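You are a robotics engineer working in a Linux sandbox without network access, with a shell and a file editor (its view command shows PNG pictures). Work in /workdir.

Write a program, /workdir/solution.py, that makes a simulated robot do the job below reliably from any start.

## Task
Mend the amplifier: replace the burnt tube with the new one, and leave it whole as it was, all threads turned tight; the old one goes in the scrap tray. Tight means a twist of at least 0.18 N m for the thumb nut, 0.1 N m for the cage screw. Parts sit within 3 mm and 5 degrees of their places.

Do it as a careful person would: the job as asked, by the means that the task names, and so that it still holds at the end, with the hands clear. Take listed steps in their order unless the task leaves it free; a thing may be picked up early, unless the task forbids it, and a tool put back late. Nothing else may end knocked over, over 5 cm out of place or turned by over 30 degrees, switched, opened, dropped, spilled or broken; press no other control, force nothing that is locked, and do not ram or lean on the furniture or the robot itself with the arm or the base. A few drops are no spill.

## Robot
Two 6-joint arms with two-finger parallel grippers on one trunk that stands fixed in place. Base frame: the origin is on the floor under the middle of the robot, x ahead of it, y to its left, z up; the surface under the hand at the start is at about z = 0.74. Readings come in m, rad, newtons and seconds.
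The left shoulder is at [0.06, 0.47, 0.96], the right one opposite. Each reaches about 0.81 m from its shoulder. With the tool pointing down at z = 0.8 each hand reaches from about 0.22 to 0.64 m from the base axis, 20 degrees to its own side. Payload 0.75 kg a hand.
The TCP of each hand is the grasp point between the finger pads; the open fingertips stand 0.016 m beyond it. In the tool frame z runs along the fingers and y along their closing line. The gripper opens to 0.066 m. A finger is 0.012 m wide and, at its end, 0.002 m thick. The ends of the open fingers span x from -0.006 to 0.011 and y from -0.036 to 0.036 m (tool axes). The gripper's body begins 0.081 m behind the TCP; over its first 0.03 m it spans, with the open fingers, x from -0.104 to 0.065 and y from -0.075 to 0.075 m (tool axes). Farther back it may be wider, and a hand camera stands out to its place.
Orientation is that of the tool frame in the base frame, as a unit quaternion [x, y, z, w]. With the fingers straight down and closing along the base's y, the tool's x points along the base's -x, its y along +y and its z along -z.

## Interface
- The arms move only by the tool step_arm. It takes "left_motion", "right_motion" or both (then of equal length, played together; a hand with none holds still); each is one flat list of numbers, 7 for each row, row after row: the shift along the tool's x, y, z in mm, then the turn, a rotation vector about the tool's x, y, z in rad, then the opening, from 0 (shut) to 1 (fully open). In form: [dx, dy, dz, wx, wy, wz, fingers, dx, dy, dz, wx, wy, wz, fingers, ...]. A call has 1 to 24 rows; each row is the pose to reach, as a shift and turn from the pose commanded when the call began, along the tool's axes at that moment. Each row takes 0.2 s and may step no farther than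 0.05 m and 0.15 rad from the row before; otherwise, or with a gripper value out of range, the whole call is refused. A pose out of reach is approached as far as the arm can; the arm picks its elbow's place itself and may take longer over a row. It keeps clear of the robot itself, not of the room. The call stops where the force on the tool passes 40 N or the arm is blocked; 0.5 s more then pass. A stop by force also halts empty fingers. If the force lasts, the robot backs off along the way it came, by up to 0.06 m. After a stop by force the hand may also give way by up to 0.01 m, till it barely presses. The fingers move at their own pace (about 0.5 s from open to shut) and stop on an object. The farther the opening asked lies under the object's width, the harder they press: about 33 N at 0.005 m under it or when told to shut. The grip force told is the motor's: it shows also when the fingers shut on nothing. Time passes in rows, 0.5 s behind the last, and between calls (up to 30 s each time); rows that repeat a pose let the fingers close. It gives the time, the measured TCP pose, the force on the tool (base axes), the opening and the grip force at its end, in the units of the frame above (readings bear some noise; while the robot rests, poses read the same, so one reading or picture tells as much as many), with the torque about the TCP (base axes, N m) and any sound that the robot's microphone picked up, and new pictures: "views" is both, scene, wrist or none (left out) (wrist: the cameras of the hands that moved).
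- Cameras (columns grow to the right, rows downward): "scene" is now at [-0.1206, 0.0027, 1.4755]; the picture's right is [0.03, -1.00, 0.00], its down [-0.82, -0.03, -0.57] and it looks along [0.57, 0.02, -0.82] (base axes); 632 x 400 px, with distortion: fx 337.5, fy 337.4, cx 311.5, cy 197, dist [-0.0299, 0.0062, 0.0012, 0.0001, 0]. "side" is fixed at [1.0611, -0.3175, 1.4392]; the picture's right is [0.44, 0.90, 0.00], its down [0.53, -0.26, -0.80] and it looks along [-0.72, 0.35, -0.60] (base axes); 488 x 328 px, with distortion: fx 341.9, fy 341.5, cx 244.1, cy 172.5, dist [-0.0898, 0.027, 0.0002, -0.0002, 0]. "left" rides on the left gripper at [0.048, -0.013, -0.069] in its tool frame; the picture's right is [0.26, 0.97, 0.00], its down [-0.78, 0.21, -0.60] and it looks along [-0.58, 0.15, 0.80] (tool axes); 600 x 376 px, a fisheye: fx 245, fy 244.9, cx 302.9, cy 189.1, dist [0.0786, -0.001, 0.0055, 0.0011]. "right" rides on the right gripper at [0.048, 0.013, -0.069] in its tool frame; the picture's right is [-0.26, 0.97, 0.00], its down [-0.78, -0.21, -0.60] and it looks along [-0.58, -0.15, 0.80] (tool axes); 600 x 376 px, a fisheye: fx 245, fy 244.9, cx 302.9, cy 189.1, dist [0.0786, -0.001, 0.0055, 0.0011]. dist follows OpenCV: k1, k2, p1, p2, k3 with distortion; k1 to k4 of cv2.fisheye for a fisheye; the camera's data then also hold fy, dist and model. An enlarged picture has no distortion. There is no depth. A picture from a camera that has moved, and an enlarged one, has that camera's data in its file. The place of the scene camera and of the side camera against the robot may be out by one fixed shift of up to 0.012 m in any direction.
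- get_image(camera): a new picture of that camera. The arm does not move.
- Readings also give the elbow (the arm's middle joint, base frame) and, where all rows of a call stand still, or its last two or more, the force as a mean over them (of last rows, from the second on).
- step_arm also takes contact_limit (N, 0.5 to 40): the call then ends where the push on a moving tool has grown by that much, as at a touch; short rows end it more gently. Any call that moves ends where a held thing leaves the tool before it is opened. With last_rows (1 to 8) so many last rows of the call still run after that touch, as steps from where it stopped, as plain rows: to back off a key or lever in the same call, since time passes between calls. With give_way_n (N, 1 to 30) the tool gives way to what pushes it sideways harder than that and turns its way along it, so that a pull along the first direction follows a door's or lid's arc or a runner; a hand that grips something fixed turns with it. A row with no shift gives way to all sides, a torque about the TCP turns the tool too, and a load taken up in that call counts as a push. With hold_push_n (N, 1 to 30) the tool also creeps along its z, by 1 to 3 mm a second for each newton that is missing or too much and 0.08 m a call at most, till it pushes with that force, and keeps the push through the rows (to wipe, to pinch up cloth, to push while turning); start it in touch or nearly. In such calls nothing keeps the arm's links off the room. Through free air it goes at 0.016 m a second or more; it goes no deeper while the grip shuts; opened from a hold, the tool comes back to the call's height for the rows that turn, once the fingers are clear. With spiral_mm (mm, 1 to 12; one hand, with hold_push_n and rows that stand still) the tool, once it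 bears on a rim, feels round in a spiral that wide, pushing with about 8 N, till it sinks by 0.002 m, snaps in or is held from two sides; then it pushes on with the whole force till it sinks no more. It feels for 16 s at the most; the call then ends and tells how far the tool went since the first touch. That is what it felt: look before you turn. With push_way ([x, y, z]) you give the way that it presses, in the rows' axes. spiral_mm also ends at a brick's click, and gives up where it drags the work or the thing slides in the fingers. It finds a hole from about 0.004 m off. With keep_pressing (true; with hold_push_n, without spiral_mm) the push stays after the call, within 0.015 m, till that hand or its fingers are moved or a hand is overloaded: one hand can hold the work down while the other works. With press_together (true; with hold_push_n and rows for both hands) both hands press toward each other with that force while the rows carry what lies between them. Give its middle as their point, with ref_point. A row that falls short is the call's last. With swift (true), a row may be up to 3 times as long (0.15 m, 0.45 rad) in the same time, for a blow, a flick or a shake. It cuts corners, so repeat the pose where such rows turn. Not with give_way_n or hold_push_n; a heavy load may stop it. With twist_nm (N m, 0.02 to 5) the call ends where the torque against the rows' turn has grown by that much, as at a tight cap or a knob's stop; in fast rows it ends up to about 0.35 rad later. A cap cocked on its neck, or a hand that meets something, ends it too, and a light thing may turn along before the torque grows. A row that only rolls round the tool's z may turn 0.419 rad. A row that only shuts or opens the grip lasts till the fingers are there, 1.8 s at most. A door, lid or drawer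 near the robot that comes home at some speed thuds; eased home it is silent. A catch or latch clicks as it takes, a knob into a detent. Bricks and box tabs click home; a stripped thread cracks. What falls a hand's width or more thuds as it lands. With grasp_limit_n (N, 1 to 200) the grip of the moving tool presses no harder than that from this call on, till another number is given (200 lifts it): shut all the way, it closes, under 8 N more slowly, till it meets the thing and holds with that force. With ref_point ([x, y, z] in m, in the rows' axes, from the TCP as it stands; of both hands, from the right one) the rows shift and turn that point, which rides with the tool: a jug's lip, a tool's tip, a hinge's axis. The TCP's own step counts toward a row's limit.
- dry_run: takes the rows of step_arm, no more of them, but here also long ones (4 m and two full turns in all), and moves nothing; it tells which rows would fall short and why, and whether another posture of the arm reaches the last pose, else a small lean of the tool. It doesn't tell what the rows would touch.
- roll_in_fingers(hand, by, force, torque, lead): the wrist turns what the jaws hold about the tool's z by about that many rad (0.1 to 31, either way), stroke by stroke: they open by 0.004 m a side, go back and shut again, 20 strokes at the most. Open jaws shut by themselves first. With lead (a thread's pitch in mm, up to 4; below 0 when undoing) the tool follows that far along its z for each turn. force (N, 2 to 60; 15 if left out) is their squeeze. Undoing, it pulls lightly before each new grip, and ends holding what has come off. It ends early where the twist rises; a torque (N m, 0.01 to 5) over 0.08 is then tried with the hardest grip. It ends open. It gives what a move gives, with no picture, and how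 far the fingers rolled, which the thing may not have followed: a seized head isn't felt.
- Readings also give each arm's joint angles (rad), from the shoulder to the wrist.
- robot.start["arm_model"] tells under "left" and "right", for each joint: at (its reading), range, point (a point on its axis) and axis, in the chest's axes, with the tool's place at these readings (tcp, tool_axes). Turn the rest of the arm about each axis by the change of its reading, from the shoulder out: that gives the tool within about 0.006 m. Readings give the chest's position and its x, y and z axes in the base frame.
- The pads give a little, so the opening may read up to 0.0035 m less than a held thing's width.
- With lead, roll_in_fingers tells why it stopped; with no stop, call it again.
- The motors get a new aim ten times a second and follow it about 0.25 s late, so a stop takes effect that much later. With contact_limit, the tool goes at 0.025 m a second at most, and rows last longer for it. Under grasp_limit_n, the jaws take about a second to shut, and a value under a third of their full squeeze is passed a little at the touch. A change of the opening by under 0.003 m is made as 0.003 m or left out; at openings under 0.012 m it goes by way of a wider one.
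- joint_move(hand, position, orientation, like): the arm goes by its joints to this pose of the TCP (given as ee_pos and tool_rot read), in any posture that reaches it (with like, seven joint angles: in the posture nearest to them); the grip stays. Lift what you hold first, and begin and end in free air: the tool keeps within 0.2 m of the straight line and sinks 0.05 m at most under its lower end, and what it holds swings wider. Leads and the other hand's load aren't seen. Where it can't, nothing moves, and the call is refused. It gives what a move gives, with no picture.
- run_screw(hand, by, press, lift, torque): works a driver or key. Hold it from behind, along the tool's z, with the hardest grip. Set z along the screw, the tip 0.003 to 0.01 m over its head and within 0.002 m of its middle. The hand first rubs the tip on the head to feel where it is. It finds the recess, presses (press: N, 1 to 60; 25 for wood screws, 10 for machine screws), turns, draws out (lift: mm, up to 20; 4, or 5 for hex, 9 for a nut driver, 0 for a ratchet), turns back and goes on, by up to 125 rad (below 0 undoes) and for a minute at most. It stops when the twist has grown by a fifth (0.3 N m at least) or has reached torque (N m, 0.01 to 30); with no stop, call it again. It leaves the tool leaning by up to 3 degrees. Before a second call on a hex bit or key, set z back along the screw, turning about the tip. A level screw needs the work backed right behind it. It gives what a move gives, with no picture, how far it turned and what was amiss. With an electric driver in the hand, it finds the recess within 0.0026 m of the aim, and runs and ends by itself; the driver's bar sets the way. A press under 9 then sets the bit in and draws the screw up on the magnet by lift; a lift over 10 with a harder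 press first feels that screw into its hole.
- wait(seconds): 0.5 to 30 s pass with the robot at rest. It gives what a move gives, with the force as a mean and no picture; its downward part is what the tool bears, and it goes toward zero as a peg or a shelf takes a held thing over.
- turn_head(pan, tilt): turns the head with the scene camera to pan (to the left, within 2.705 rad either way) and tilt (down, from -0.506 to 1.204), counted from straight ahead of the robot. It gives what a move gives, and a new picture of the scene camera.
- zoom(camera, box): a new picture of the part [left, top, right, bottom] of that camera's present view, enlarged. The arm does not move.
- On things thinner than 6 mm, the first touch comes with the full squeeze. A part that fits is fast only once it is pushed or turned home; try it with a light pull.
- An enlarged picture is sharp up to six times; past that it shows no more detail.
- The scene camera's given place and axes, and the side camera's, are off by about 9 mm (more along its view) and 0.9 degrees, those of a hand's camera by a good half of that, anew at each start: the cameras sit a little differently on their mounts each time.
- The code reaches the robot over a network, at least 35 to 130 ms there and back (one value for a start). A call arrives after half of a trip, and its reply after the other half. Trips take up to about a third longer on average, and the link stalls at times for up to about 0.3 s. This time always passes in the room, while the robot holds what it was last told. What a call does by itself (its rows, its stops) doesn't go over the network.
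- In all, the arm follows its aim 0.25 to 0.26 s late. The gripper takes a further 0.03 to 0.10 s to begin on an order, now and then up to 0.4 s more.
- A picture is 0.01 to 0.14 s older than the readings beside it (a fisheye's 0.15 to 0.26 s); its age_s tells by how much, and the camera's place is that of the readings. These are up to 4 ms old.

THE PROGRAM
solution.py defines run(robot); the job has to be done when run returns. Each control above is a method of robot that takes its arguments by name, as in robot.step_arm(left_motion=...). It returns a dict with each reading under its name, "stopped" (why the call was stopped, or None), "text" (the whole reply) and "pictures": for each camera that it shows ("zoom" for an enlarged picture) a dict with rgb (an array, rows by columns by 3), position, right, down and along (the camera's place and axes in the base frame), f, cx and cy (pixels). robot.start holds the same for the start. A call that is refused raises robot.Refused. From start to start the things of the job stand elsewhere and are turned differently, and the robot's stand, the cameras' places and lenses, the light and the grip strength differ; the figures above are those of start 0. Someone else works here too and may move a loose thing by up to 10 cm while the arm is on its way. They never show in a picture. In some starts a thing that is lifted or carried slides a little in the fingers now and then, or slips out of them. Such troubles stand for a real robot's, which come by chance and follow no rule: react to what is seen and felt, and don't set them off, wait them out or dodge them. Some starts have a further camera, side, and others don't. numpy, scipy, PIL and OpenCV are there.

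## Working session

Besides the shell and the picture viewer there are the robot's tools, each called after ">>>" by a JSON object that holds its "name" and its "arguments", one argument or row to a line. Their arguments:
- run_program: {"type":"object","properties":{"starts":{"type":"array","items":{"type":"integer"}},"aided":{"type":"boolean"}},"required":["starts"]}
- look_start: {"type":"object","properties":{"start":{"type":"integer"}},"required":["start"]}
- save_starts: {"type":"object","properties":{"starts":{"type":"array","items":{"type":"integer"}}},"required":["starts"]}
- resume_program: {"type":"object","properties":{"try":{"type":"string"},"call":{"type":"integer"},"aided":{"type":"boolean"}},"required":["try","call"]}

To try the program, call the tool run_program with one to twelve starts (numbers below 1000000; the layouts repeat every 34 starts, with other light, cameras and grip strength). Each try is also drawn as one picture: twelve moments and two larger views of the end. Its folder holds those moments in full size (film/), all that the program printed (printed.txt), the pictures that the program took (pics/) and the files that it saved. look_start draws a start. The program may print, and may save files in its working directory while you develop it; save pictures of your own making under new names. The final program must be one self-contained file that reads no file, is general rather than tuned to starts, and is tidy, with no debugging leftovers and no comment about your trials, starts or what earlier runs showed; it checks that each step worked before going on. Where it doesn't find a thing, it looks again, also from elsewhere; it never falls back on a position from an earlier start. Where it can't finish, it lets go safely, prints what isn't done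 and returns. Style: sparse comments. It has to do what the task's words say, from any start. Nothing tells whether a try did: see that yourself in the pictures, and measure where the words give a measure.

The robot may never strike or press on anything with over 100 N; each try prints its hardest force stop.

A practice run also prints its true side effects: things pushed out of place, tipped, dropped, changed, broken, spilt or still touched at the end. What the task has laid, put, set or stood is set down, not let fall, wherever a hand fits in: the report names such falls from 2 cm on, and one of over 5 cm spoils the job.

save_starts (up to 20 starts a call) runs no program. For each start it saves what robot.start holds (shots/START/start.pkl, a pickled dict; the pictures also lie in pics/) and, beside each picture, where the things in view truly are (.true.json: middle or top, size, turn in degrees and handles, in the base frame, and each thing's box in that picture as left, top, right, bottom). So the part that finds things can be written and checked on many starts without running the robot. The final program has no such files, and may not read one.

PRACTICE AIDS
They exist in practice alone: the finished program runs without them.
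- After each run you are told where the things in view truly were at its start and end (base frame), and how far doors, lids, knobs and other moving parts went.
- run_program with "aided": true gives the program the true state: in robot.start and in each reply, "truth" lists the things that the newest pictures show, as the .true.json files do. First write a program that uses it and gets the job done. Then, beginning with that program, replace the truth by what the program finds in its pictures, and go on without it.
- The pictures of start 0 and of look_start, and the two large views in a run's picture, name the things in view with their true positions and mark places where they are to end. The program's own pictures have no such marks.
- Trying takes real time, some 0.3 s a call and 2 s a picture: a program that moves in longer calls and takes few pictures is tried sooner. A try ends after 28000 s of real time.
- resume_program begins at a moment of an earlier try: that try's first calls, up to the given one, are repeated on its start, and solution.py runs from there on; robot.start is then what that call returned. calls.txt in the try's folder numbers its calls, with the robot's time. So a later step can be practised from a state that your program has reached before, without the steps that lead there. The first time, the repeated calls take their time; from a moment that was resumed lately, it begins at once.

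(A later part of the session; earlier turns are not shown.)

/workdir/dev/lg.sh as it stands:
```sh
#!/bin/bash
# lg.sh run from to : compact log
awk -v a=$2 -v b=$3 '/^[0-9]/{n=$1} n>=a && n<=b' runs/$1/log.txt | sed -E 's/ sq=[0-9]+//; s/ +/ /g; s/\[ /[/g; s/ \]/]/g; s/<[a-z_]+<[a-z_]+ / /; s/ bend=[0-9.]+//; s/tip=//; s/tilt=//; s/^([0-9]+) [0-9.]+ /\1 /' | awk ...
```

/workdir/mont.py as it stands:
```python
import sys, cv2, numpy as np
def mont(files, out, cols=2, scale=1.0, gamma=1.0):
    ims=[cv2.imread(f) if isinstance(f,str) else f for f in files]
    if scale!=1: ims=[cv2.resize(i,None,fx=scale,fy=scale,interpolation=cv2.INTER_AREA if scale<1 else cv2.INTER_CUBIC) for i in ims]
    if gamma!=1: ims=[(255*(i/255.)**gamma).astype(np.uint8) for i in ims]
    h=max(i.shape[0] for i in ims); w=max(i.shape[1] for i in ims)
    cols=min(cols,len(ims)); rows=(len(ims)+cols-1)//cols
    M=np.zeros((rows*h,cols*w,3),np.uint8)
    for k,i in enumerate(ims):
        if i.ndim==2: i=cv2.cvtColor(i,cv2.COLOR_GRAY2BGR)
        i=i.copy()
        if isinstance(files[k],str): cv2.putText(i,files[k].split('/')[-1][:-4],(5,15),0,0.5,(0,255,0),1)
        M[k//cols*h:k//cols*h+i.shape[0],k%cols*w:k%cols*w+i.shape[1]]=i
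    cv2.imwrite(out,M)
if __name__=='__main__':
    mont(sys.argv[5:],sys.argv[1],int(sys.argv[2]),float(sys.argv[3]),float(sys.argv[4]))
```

>>> {"name": "resume_program", "arguments": {
  "try": "052_start68",
  "call": 401,
  "aided": true
}}

```text
start 68: the program ran to its end; ended at 1261 s after 295 calls; force stops 0; side effects: none; picture: runs/053_start68/film.png
truly, at the start (base frame, m): tube retainer bar middle [0.409, 0.134, 0.879], turned -90.0 degrees; tube cage middle [0.409, 0.11, 0.873], turned -90.0 degrees; rectifier tube middle [0.409, 0.044, 0.838], turned -90.0 degrees; tube middle [0.409, 0.098, 0.842], turned -90.0 degrees; tube middle [0.317, -0.064, 0.755], turned 11.0 degrees; thumb nut middle [0.409, 0.134, 0.893], turned -90.0 degrees; cage screw middle [0.409, 0.218, 0.916], turned -90.0 degrees; cage screw middle [0.409, 0.002, 0.916], turned -90.0 degrees; burnt tube middle [0.409, 0.17, 0.842], turned -90.0 degrees; scrap top [0.47, -0.274, 0.744], turned -108.0 degrees; tube power amplifier middle [0.445, 0.11, 0.829], turned -90.0 degrees; cross screwdriver middle [0.497, -0.129, 0.755], turned -6.0 degrees; scrap tray middle [0.47, -0.274, 0.756], turned -108.0 degrees; leaflet middle [0.702, 0.244, 0.873], turned -76.0 degrees
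truly, at the end (base frame, m): tube retainer bar middle [0.409, 0.134, 0.879], turned -90.0 degrees; tube cage middle [0.409, 0.111, 0.873], turned -90.0 degrees; rectifier tube middle [0.409, 0.044, 0.838], turned -90.0 degrees; tube middle [0.409, 0.098, 0.842], turned -90.0 degrees; tube middle [0.409, 0.17, 0.842], turned -96.0 degrees; thumb nut middle [0.409, 0.134, 0.893], turned -2.0 degrees; cage screw middle [0.409, 0.218, 0.916], turned 89.0 degrees; cage screw middle [0.409, 0.002, 0.916], turned 13.0 degrees; burnt tube middle [0.461, -0.277, 0.759], turned -117.0 degrees; scrap top [0.47, -0.274, 0.744], turned -108.0 degrees; scrap tray middle [0.47, -0.274, 0.756], turned -108.0 degrees; tube power amplifier middle [0.445, 0.11, 0.829], turned -90.0 degrees; medium diffuser block middle [0.58, -0.535, 0.778], turned 95.0 degrees; cross screwdriver middle [0.497, -0.129, 0.755], turned -6.0 degrees
restored /workdir/runs/052_start68/ck_688.9_hand_to_left.pkl
plug ok t=718 n=12 real=32
bar_on ok t=760 n=37 real=68
nut ok t=905 n=112 real=219
cage ok t=951 n=139 real=269
s0 ok t=1093 n=212 real=453
s1 ok t=1261 n=295 real=642
```

```bash
cd /workdir; dev/lg.sh 053_start68 0 140 | grep -v "^# fit" | cut -c1-175; rm -f v/a.png; python3 mont.py v/a.png 2 1 1 runs/053_start68/s/*.jpg
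```

```text
# ===== plug
1 r go n=20 [299.6 -377.8 1042.5] [-0.1 0.] q6=-0.094 w=66.1 F=[3.7 2.9 -7.4] 
2 l go n=24 [346.4 105.8 999.9] [-1.5 -22.4] q6=0.182 w=24.3 F=[-10.5 8.7 -0.5] 
3 l go n=24 [407.4 171.1 928.6] [0.4 0.5] q6=2.713 w=24.3 F=[0.6 -0.5 4.5] 
4 l go n=1 [407.3 171.3 912.7] [0.5 0.4] q6=2.715 w=24.3 F=[2. -1.2 6.1] 
5 l place n=6 [407.1 170.1 882.9] [0.7 0.2] q6=2.717 w=24.3 F=[1.5 -1.5 5.2]  miss [-0.5 1.5 -0.4] bias [-0.2 1.1 -0.2]
6 l place n=7 [406.5 171.5 883.1] [0.5 0.2] q6=2.710 w=24.3 F=[1.8 -1.8 5.5]  miss [0.2 0. -0.5] bias [-0.1 1.1 -0.4]
7 l lower n=7 [406.8 171.8 866.3] [0.5 0.3] q6=2.711 w=24.3 F=[1.2 -2.4 5.6] 
8 l lower n=4 [407.6 171.2 862.9] [0.7 0.] q6=2.711 w=24.3 F=[4.5 -4.8 13.7] 
9 l push<plug_tube n=3 [407.3 171.3 862.] [0.6 -0.] q6=2.712 w=24.3 F=[7.8 -6.8 23.] heard: snap
10 l set_grip n=1 [407.5 171. 862.1] [0.7 -0.1] q6=2.712 w=38.4 F=[6.7 -5.4 2.] left hand out of reach, approached as far as the arm can: row 1 (row 1: the arm can't take
11 l go n=5 [401.2 175.9 904.5] [1.6 -1.] q6=2.707 w=38.4 F=[1.4 -1.9 -7.6] 
12 wait 
# ===== bar_on
13 l set_grip n=1 [401.7 175.7 905.9] [1.7 -1.2] q6=2.707 w=66.1 F=[5.5 -4.7 -3.5] 
14 l go n=3 [394.8 181.8 961.9] [2.4 -1.7] q6=2.706 w=66.1 F=[1.3 -0.9 -6.5] 
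15 joint_move anchor 
16 l go n=11 [294.6 345.1 928.2] [-0.5 0.1] q6=2.100 w=66.1 F=[0.6 -0.3 5.8] 
17 get_image look 
18 l roll n=7 [294. 345.5 926.6] [-0.6 0.1] q6=0.004 w=66.1 F=[-0.2 -0.7 2.4] 
19 get_image look 
20 l roll n=7 [293. 346.4 925.6] [-0.8 0.2] q6=-2.096 w=66.1 F=[-1.6 2.2 2.] 
21 get_image look 
22 l set_grip n=1 [293.3 346.2 925.5] [-0.7 0.2] q6=-2.103 w=52.8 F=[3.4 -1.2 3.5] 
23 l go n=24 [294. 344.3 978.3] [-2.8 1.8] q6=0.463 w=52.8 F=[-2.8 0.1 0.4] 
24 l go n=7 [293.1 346.6 774.2] [-2.5 1.4] q6=0.464 w=52.8 F=[0.7 -1.8 5.2] 
25 l place n=6 [292.6 345.1 759.2] [-1.7 1.] q6=0.469 w=52.8 F=[1.3 -1.7 7.7]  miss [1.3 -0.7 0.8] bias [0.8 -0.3 0.4]
26 l place n=6 [293.2 343.3 760.1] [-1.7 0.7] q6=0.469 w=52.8 F=[1.5 -2.9 5.7]  miss [0.7 1.2 -0.1] bias [1.1 0.4 0.4]
27 l lower n=4 [294. 344.8 742.] [-0.1 0.1] q6=0.468 w=52.8 F=[2.5 -2.9 7.1] 
28 l set_grip n=1 [293.2 345.3 741.8] [-0.2 0.1] q6=0.468 w=36.9 F=[-1.2 0.6 7.9] 
29 l go n=24 [406.9 134.7 959.9] [0.2 0.2] q6=-0.785 w=36.9 F=[-12.6 12.2 -4.7] 
30 l go n=3 [406.4 134.4 921.3] [0. 0.3] q6=-0.788 w=36.9 F=[1.7 -1.8 5.5] 
31 zoom zoom 
32 l place n=6 [407.5 134.7 904.9] [-0.1 -4.4] q6=-0.840 w=36.9 F=[1.1 -1.6 4.4]  miss [0.1 -0.6 -1.4] bias [0. -0.2 -1.]
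33 l lower n=7 [407.8 134.8 887.4] [-0. -4.3] q6=-0.841 w=36.9 F=[0.9 -2.3 5.5] 
34 l lower n=5 [408.5 134.4 878.2] [0.1 -4.4] q6=-0.841 w=36.9 F=[0.7 0. 9.5] 
35 l set_grip n=1 [408.7 134.6 878.3] [0.2 -4.4] q6=-0.841 w=48.6 F=[2.7 -1.1 0.2] 
36 l go n=4 [409.3 134.5 915.2] [0.4 -4.4] q6=-0.830 w=48.6 F=[0.5 -0.2 -7.3] 
37 wait 
# ===== nut
38 l set_grip n=1 [409.9 134.9 917.2] [0.7 -4.4] q6=-0.829 w=65.7 F=[3.4 -2.2 -5.4] 
39 l go n=18 [445.4 361.2 930.2] [-0.2 0.1] q6=-2.101 w=65.7 F=[1. -0.8 6.4] 
40 get_image look 
41 l roll n=7 [444.2 361.8 928.2] [-0.3 0.1] q6=-0.005 w=65.7 F=[-6.6 2.1 0.] 
42 get_image look 
43 l roll n=7 [444.1 362.2 927.] [-0.4 0.2] q6=2.092 w=65.7 F=[-2.8 0.6 1.3] 
44 get_image look 
45 l set_grip n=1 [444.2 362.6 926.8] [-0.4 0.3] q6=2.101 w=42.9 F=[-1.4 0.5 2.7] 
46 l go n=24 [444.2 360.2 979.5] [-1.8 0.2] q6=-0.348 w=42.9 F=[-14.7 3.1 -4.8] 
47 l go n=15 [442.6 360.4 774.9] [-2.4 0.5] q6=-1.282 w=42.9 F=[2.1 0.2 5.3] 
48 l place n=6 [444.6 360.1 759.5] [-1.4 0.1] q6=-1.286 w=42.9 F=[1.8 -1.6 5.4]  miss [-0.2 0.4 0.5] bias [-0.1 0.2 0.2]
49 l lower n=4 [444.7 360. 742.9] [-0.1 -0.3] q6=-1.289 w=42.9 F=[2.9 -1. 5.2] 
50 l set_grip n=1 [444.9 360.2 742.6] [-0.1 -0.2] q6=-1.287 w=25.1 F=[3.6 -1.9 9.2] 
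51 l go n=24 [409.3 134.6 959.6] [0.1 -0.2] q6=-0.009 w=25.1 F=[-12.9 13.5 -4.4] 
52 l go n=2 [408.2 133.3 940.9] [0.4 -0.3] q6=-0.002 w=25.1 F=[1.6 -1.8 5.7] 
53 zoom zoom 
54 l place n=6 [407.2 133.2 909.9] [0.1 -0.1] q6=-0.002 w=25.1 F=[-0.2 -0.2 4.2]  miss [0.6 0.1 -0.3] bias [0.3 0.1 -0.1]
55 l lower n=7 [408.4 133.3 894.9] [0.1 -0.1] q6=-0.003 w=25.1 F=[1.4 -2.9 9.4] 
56 l lower n=2 [408.4 133.2 894.8] [0.1 -0.2] q6=-0.003 w=25.1 F=[-0.5 -0.4 10.1] 
57 l set_grip n=1 [408.5 133.4 894.9] [0.2 -0.1] q6=-0.004 w=35.3 F=[-0.7 1. 0.1] 
58 l place n=14 [407.7 133.9 895.5] [0.3 -0.] q6=2.897 w=35.3 F=[0.7 -2.2 6.]  miss [-0.6 0.4 -1.9] bias [0. 0.2 -1.8]
59 l set_grip n=1 [407.9 134.1 895.3] [0.3 -0.1] q6=2.897 w=25.8 F=[0.5 -2.1 7.9] 
60 l roll n=15 [407.4 133.9 894.1] [-0. -0.3] q6=-2.885 w=25.8 F=[-7.6 6.2 2.3] 
61 l set_grip n=1 [407.6 134. 894.1] [0. -0.3] q6=-2.891 w=35.0 F=[-0.2 1. 0.3] 
62 l place n=21 [407.4 134.3 891.8] [0.1 -0.2] q6=2.897 w=35.0 F=[-0.7 0.5 4.]  miss [-0.3 -0.1 1.5] bias [-0.1 0.2 -0.7]
63 l set_grip n=1 [407.3 134.7 891.4] [0. -0.1] q6=2.897 w=25.8 F=[-8.8 8.8 -0.7] 
64 l roll n=15 [407.1 133.9 890.3] [-0.1 -0.1] q6=-2.880 w=25.8 F=[1.5 -0.9 6.9] 
65 l set_grip n=1 [407.3 134.2 890.3] [-0. -0.] q6=-2.886 w=35.0 F=[0.4 0.8 0.1] 
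66 l place n=21 [406.1 134.5 893.3] [-0. -0.1] q6=2.899 w=35.0 F=[0.4 -2. 5.7]  miss [1. -0.3 -0.3] bias [0.4 0. -0.8]
67 l set_grip n=1 [407. 135.6 893.] [-0.1 -0.2] q6=2.895 w=25.8 F=[1.5 -0.6 7.4] 
68 l roll n=15 [406.5 134.4 892.1] [-0.1 -0.] q6=-2.885 w=25.8 F=[4.3 -4.2 8.5] 
69 l set_grip n=1 [406.5 134.7 892.1] [-0.1 0.1] q6=-2.893 w=35.0 F=[2.1 -1.6 0.5] 
70 l place n=21 [407.1 133.1 893.4] [0. -0.2] q6=2.896 w=35.0 F=[1.2 -1.9 5.7]  miss [0. 1.1 -0.7] bias [0.4 0.7 -1.2]
71 l set_grip n=1 [407.9 133.9 893.4] [0. -0.2] q6=2.897 w=25.8 F=[0.5 -1.7 7.6] 
72 l roll n=15 [408.1 133.6 892.5] [-0.1 -0.2] q6=-2.885 w=25.8 F=[-4.9 4.1 1.9] 
73 l set_grip n=1 [408.2 133.9 892.5] [0. -0.1] q6=-2.894 w=34.6 F=[-0.5 1. 0.3] 
74 l place n=21 [407.2 135.3 893.3] [0.3 0.] q6=2.895 w=34.6 F=[1. -1.6 5.4]  miss [-0.2 -1.1 -0.9] bias [0.4 0.1 -1.6]
75 l set_grip n=1 [407. 135.2 893.] [0.1 -0.1] q6=2.894 w=25.5 F=[0.9 -2.2 7.6] 
76 l roll n=15 [406.6 134.5 892.1] [-0.1 -0.2] q6=-2.890 w=25.5 F=[-7.1 4.8 0.] 
77 l set_grip n=1 [406.7 134.7 892.2] [-0. -0.1] q6=-2.895 w=35.3 F=[0. -0.4 0.2] 
78 l place n=21 [407.2 135.1 892.6] [0.2 -0.1] q6=2.894 w=35.3 F=[0.8 -2.5 4.7]  miss [-0.1 -0.8 -0.4] bias [0.3 -0.4 -1.8]
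79 l set_grip n=1 [407.1 135. 892.3] [0.1 -0.1] q6=2.894 w=25.5 F=[-3.5 1.1 5.4] 
80 l roll n=15 [406.8 134.3 891.4] [-0.1 -0.2] q6=-2.882 w=25.5 F=[-3.4 3.8 5.9] 
81 l set_grip n=1 [407. 134.5 891.5] [-0. -0.1] q6=-2.887 w=35.3 F=[1.1 0.6 -0.2] 
82 l place n=21 [407.3 133.7 891.2] [0.2 -0.] q6=2.896 w=35.3 F=[0.6 -1.9 5.1]  miss [-0.2 0.5 0.7] bias [0.2 -0.2 -1.4]
83 l set_grip n=1 [407.8 134. 891.] [0.1 -0.1] q6=2.896 w=25.1 F=[-2.8 2.5 4.8] 
84 l roll n=15 [405.6 139.3 889.5] [-0.7 1.] q6=-0.321 w=25.1 F=[-3.3 4.7 6.5] stopped in row 10 (left hand): the torque grew by the amount asked; the commanded pose is n
85 l set_grip n=1 [407.7 136.6 889.4] [-0.1 0.1] q6=-0.262 w=35.3 F=[-3.8 3.8 -1.1] 
86 l go n=2 [412.2 131.5 911.4] [1.8 -1.7] q6=-0.203 w=35.3 F=[1.4 -0.5 -7.9] 
87 joint_move anchor 
88 l place n=6 [408. 132. 890.8] [0.1 -0.2] q6=-0.323 w=35.3 F=[1. -2.2 6.5]  miss [-0. 0.8 -0.1] bias [0.2 0.2 -1.5]
89 l set_grip n=1 [408.7 132.4 890.5] [0.1 -0.3] q6=-0.323 w=25.5 F=[-0.7 0.1 4.] 
90 l roll n=6 [407.3 132.3 889.3] [-0.2 -0.2] q6=-1.302 w=25.5 F=[0.2 -1.9 7.4] 
91 l set_grip n=1 [407.5 132.4 889.3] [-0.1 -0.2] q6=-1.305 w=35.3 F=[-0.3 0.2 0.] 
92 l place n=7 [408. 132.6 891.] [0.1 0.1] q6=-1.199 w=35.3 F=[0.1 -2. 6.1]  miss [-0.7 0.2 -0.2] bias [-0.1 0.3 -1.5]
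93 l set_grip n=1 [407.7 132.8 890.5] [0.1 0.1] q6=-1.199 w=25.8 F=[0. -1.2 7.] 
94 l roll n=8 [407.6 132.9 890.2] [-0.1 -0.2] q6=-1.350 w=25.1 F=[0. 1.3 -0.3] stopped in row 3 (left hand): the torque grew by the amount asked; the commanded pose is no
95 l set_grip n=1 [407.8 133.2 890.2] [0. -0.1] q6=-1.333 w=35.3 F=[-0.6 1.5 -0.9] 
96 l go n=2 [408.1 132.5 913.1] [0.8 -0.9] q6=-1.314 w=35.3 F=[0.3 -0.1 -8.1] 
97 joint_move anchor 
98 l place n=6 [407.5 133. 890.6] [0.1 -0.1] q6=-1.198 w=35.3 F=[0.8 -1.6 6.]  miss [-0.3 -0.2 0.2] bias [-0.2 0.2 -1.5]
99 l set_grip n=1 [407.8 132.9 890.5] [0.1 -0.2] q6=-1.201 w=25.8 F=[1.7 -2. 6.9] 
100 l roll n=4 [413. 136.6 890.4] [0.4 -0.3] q6=-1.873 w=25.1 F=[0.9 2.2 2.2] 
101 l set_grip n=1 [409.6 133.9 889.7] [0.3 -0.2] q6=-1.897 w=35.0 F=[1.4 -0.5 3.4] 
102 l place n=8 [407.7 133.7 889.6] [0. -0.1] q6=-1.199 w=35.0 F=[-5.1 4.7 1.6]  miss [-0.5 -0.9 1.2] bias [-0.4 -0.2 -0.8]
103 l set_grip n=1 [408. 133.6 889.5] [0.1 -0.1] q6=-1.201 w=25.8 F=[-0.6 -0.3 3.6] 
104 l roll n=4 [414.1 137. 889.6] [0.6 -0.3] q6=-1.883 w=24.3 F=[4.7 0.8 0.] 
105 l set_grip n=1 [414.4 137.1 889.6] [0.7 -0.2] q6=-1.884 w=35.3 F=[0.7 -0.2 0.5] 
106 l place n=8 [407.6 133. 890.2] [0.1 0.] q6=-1.199 w=35.3 F=[1.1 -2.8 5.9]  miss [-0.3 -0.2 0.6] bias [-0.5 -0.3 -0.5]
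107 l set_grip n=1 [407.7 133.1 890.] [0.1 -0.] q6=-1.200 w=25.8 F=[1.5 -2.4 6.7] 
108 l roll n=4 [412.7 136.6 889.9] [0.5 -0.1] q6=-1.869 w=25.1 F=[-0.9 4.3 0.4] 
109 l set_grip n=1 [409.7 134.3 889.1] [-0.1 -0.3] q6=-1.902 w=35.0 F=[2.4 -1.3 3.4] 
110 l go n=4 [409.3 135. 926.4] [0.3 -0.5] q6=-1.901 w=35.0 F=[0.9 -1.4 -7.5] 
111 zoom 
# snap nut [('tube retainer bar', [0.409, 0.134, 0.879], -90.0, 0), ('thumb nut', [0.409, 0.134, 0.893], -3.0, 0)]
112 wait 
# ===== cage
113 l set_grip n=1 [410.3 134. 929.8] [0.7 -0.8] q6=-1.901 w=66.1 F=[12.4 -11.4 -0.6] 
114 l go n=17 [431.3 494.6 977.6] [-0.3 -0.] q6=-2.102 w=66.1 F=[-12.2 -1. -5.4] 
115 get_image look 
116 l roll n=7 [432. 496.3 979.2] [-0.2 -0.] q6=-0.003 w=66.1 F=[-1.4 -0.1 2.4] 
117 get_image look 
118 l roll n=7 [432.1 496.7 979.1] [-0.2 0.1] q6=2.095 w=66.1 F=[-7.5 -0.9 -2.] 
119 get_image look 
120 l set_grip n=1 [431.8 496.6 979.3] [-0.3 0.1] q6=2.097 w=30.0 F=[-9.6 -1.2 -3.7] 
121 l go n=21 [430.2 495.5 911.] [0.2 -0.1] q6=-0.047 w=30.0 F=[0.6 0.5 5.] 
122 l place n=6 [431.1 497. 896.7] [0.2 0.1] q6=-0.052 w=30.0 F=[1.8 -0.5 5.6]  miss [0. -1.5 1.1] bias [0. -1.1 0.6]
123 l place n=7 [431.1 494.1 896.6] [-0.2 0.2] q6=-0.041 w=30.0 F=[2.6 -1.4 5.4]  miss [0.1 1.5 1.2] bias [0.1 -0. 1.4]
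124 l place n=7 [430.5 495.9 899.1] [-0.1 -0.1] q6=-0.047 w=30.0 F=[2.1 -0.5 5.6]  miss [0.6 -0.3 -1.3] bias [0.3 -0.2 0.6]
125 l lower n=6 [431.4 496. 871.7] [-0.2 -0.1] q6=-0.048 w=30.0 F=[1.3 0.4 6.2] 
126 l set_grip n=1 [430.8 496.1 870.1] [-0.2 -0.1] q6=-0.050 w=11.8 F=[1.4 -0.1 6.6] 
127 l go<cage_on n=12 [430.8 495.7 1067.7] [-0.5 0.1] q6=-0.042 w=11.8 F=[-5.8 0. -12.3] 
128 l go<cage_on n=22 [403. 112.1 1074.1] [0.2 0.] q6=-0.746 w=11.8 F=[-19.4 20.3 -18.3] 
129 zoom zoom 
130 l go<cage_on n=13 [403.9 110.3 958.8] [-0.4 0.4] q6=-0.752 w=11.8 F=[12.4 -12.2 -3.4] 
131 zoom zoom 
132 l place n=6 [408.6 109.8 947.5] [0. -0.4] q6=-0.760 w=11.8 F=[0.7 -0.9 0.8]  miss [-0.9 0.2 -3.4] bias [-0.5 0.1 -3.]
133 l place n=7 [407.8 109.3 945.9] [0.1 -0.4] q6=-0.761 w=11.8 F=[0.4 -1.3 1.4]  miss [-0.1 0.6 -1.8] bias [-0.5 0.4 -4.6]
134 zoom zoom 
135 l lower<cage_on n=9 [408.7 109.8 925.4] [0.2 -0.6] q6=-0.760 w=11.8 F=[8.6 -8.8 13.4] 
136 l set_grip n=1 [408.9 110.1 925.6] [0.2 -0.5] q6=-0.760 w=33.8 F=[-0.8 1.9 0.2] 
137 l go n=4 [409.1 109.6 962.8] [1.2 -1.6] q6=-0.760 w=33.8 F=[7.9 -9.5 -2.1] 
138 zoom 
# snap cage [('tube cage', [0.409, 0.11, 0.873], -90.0, 0), ('cage screw', [0.409, 0.218, 0.922], 104.0, 0), ('cage screw', [0.409, 0.002, 0.922], 27.0, 0)]
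139 wait 
# ===== s0
140 r go n=1 [299. -379.4 1041.8] [-0.2 -0.] q6=-0.097 w=66.1 F=[-0.9 -0.1 6.] 
```

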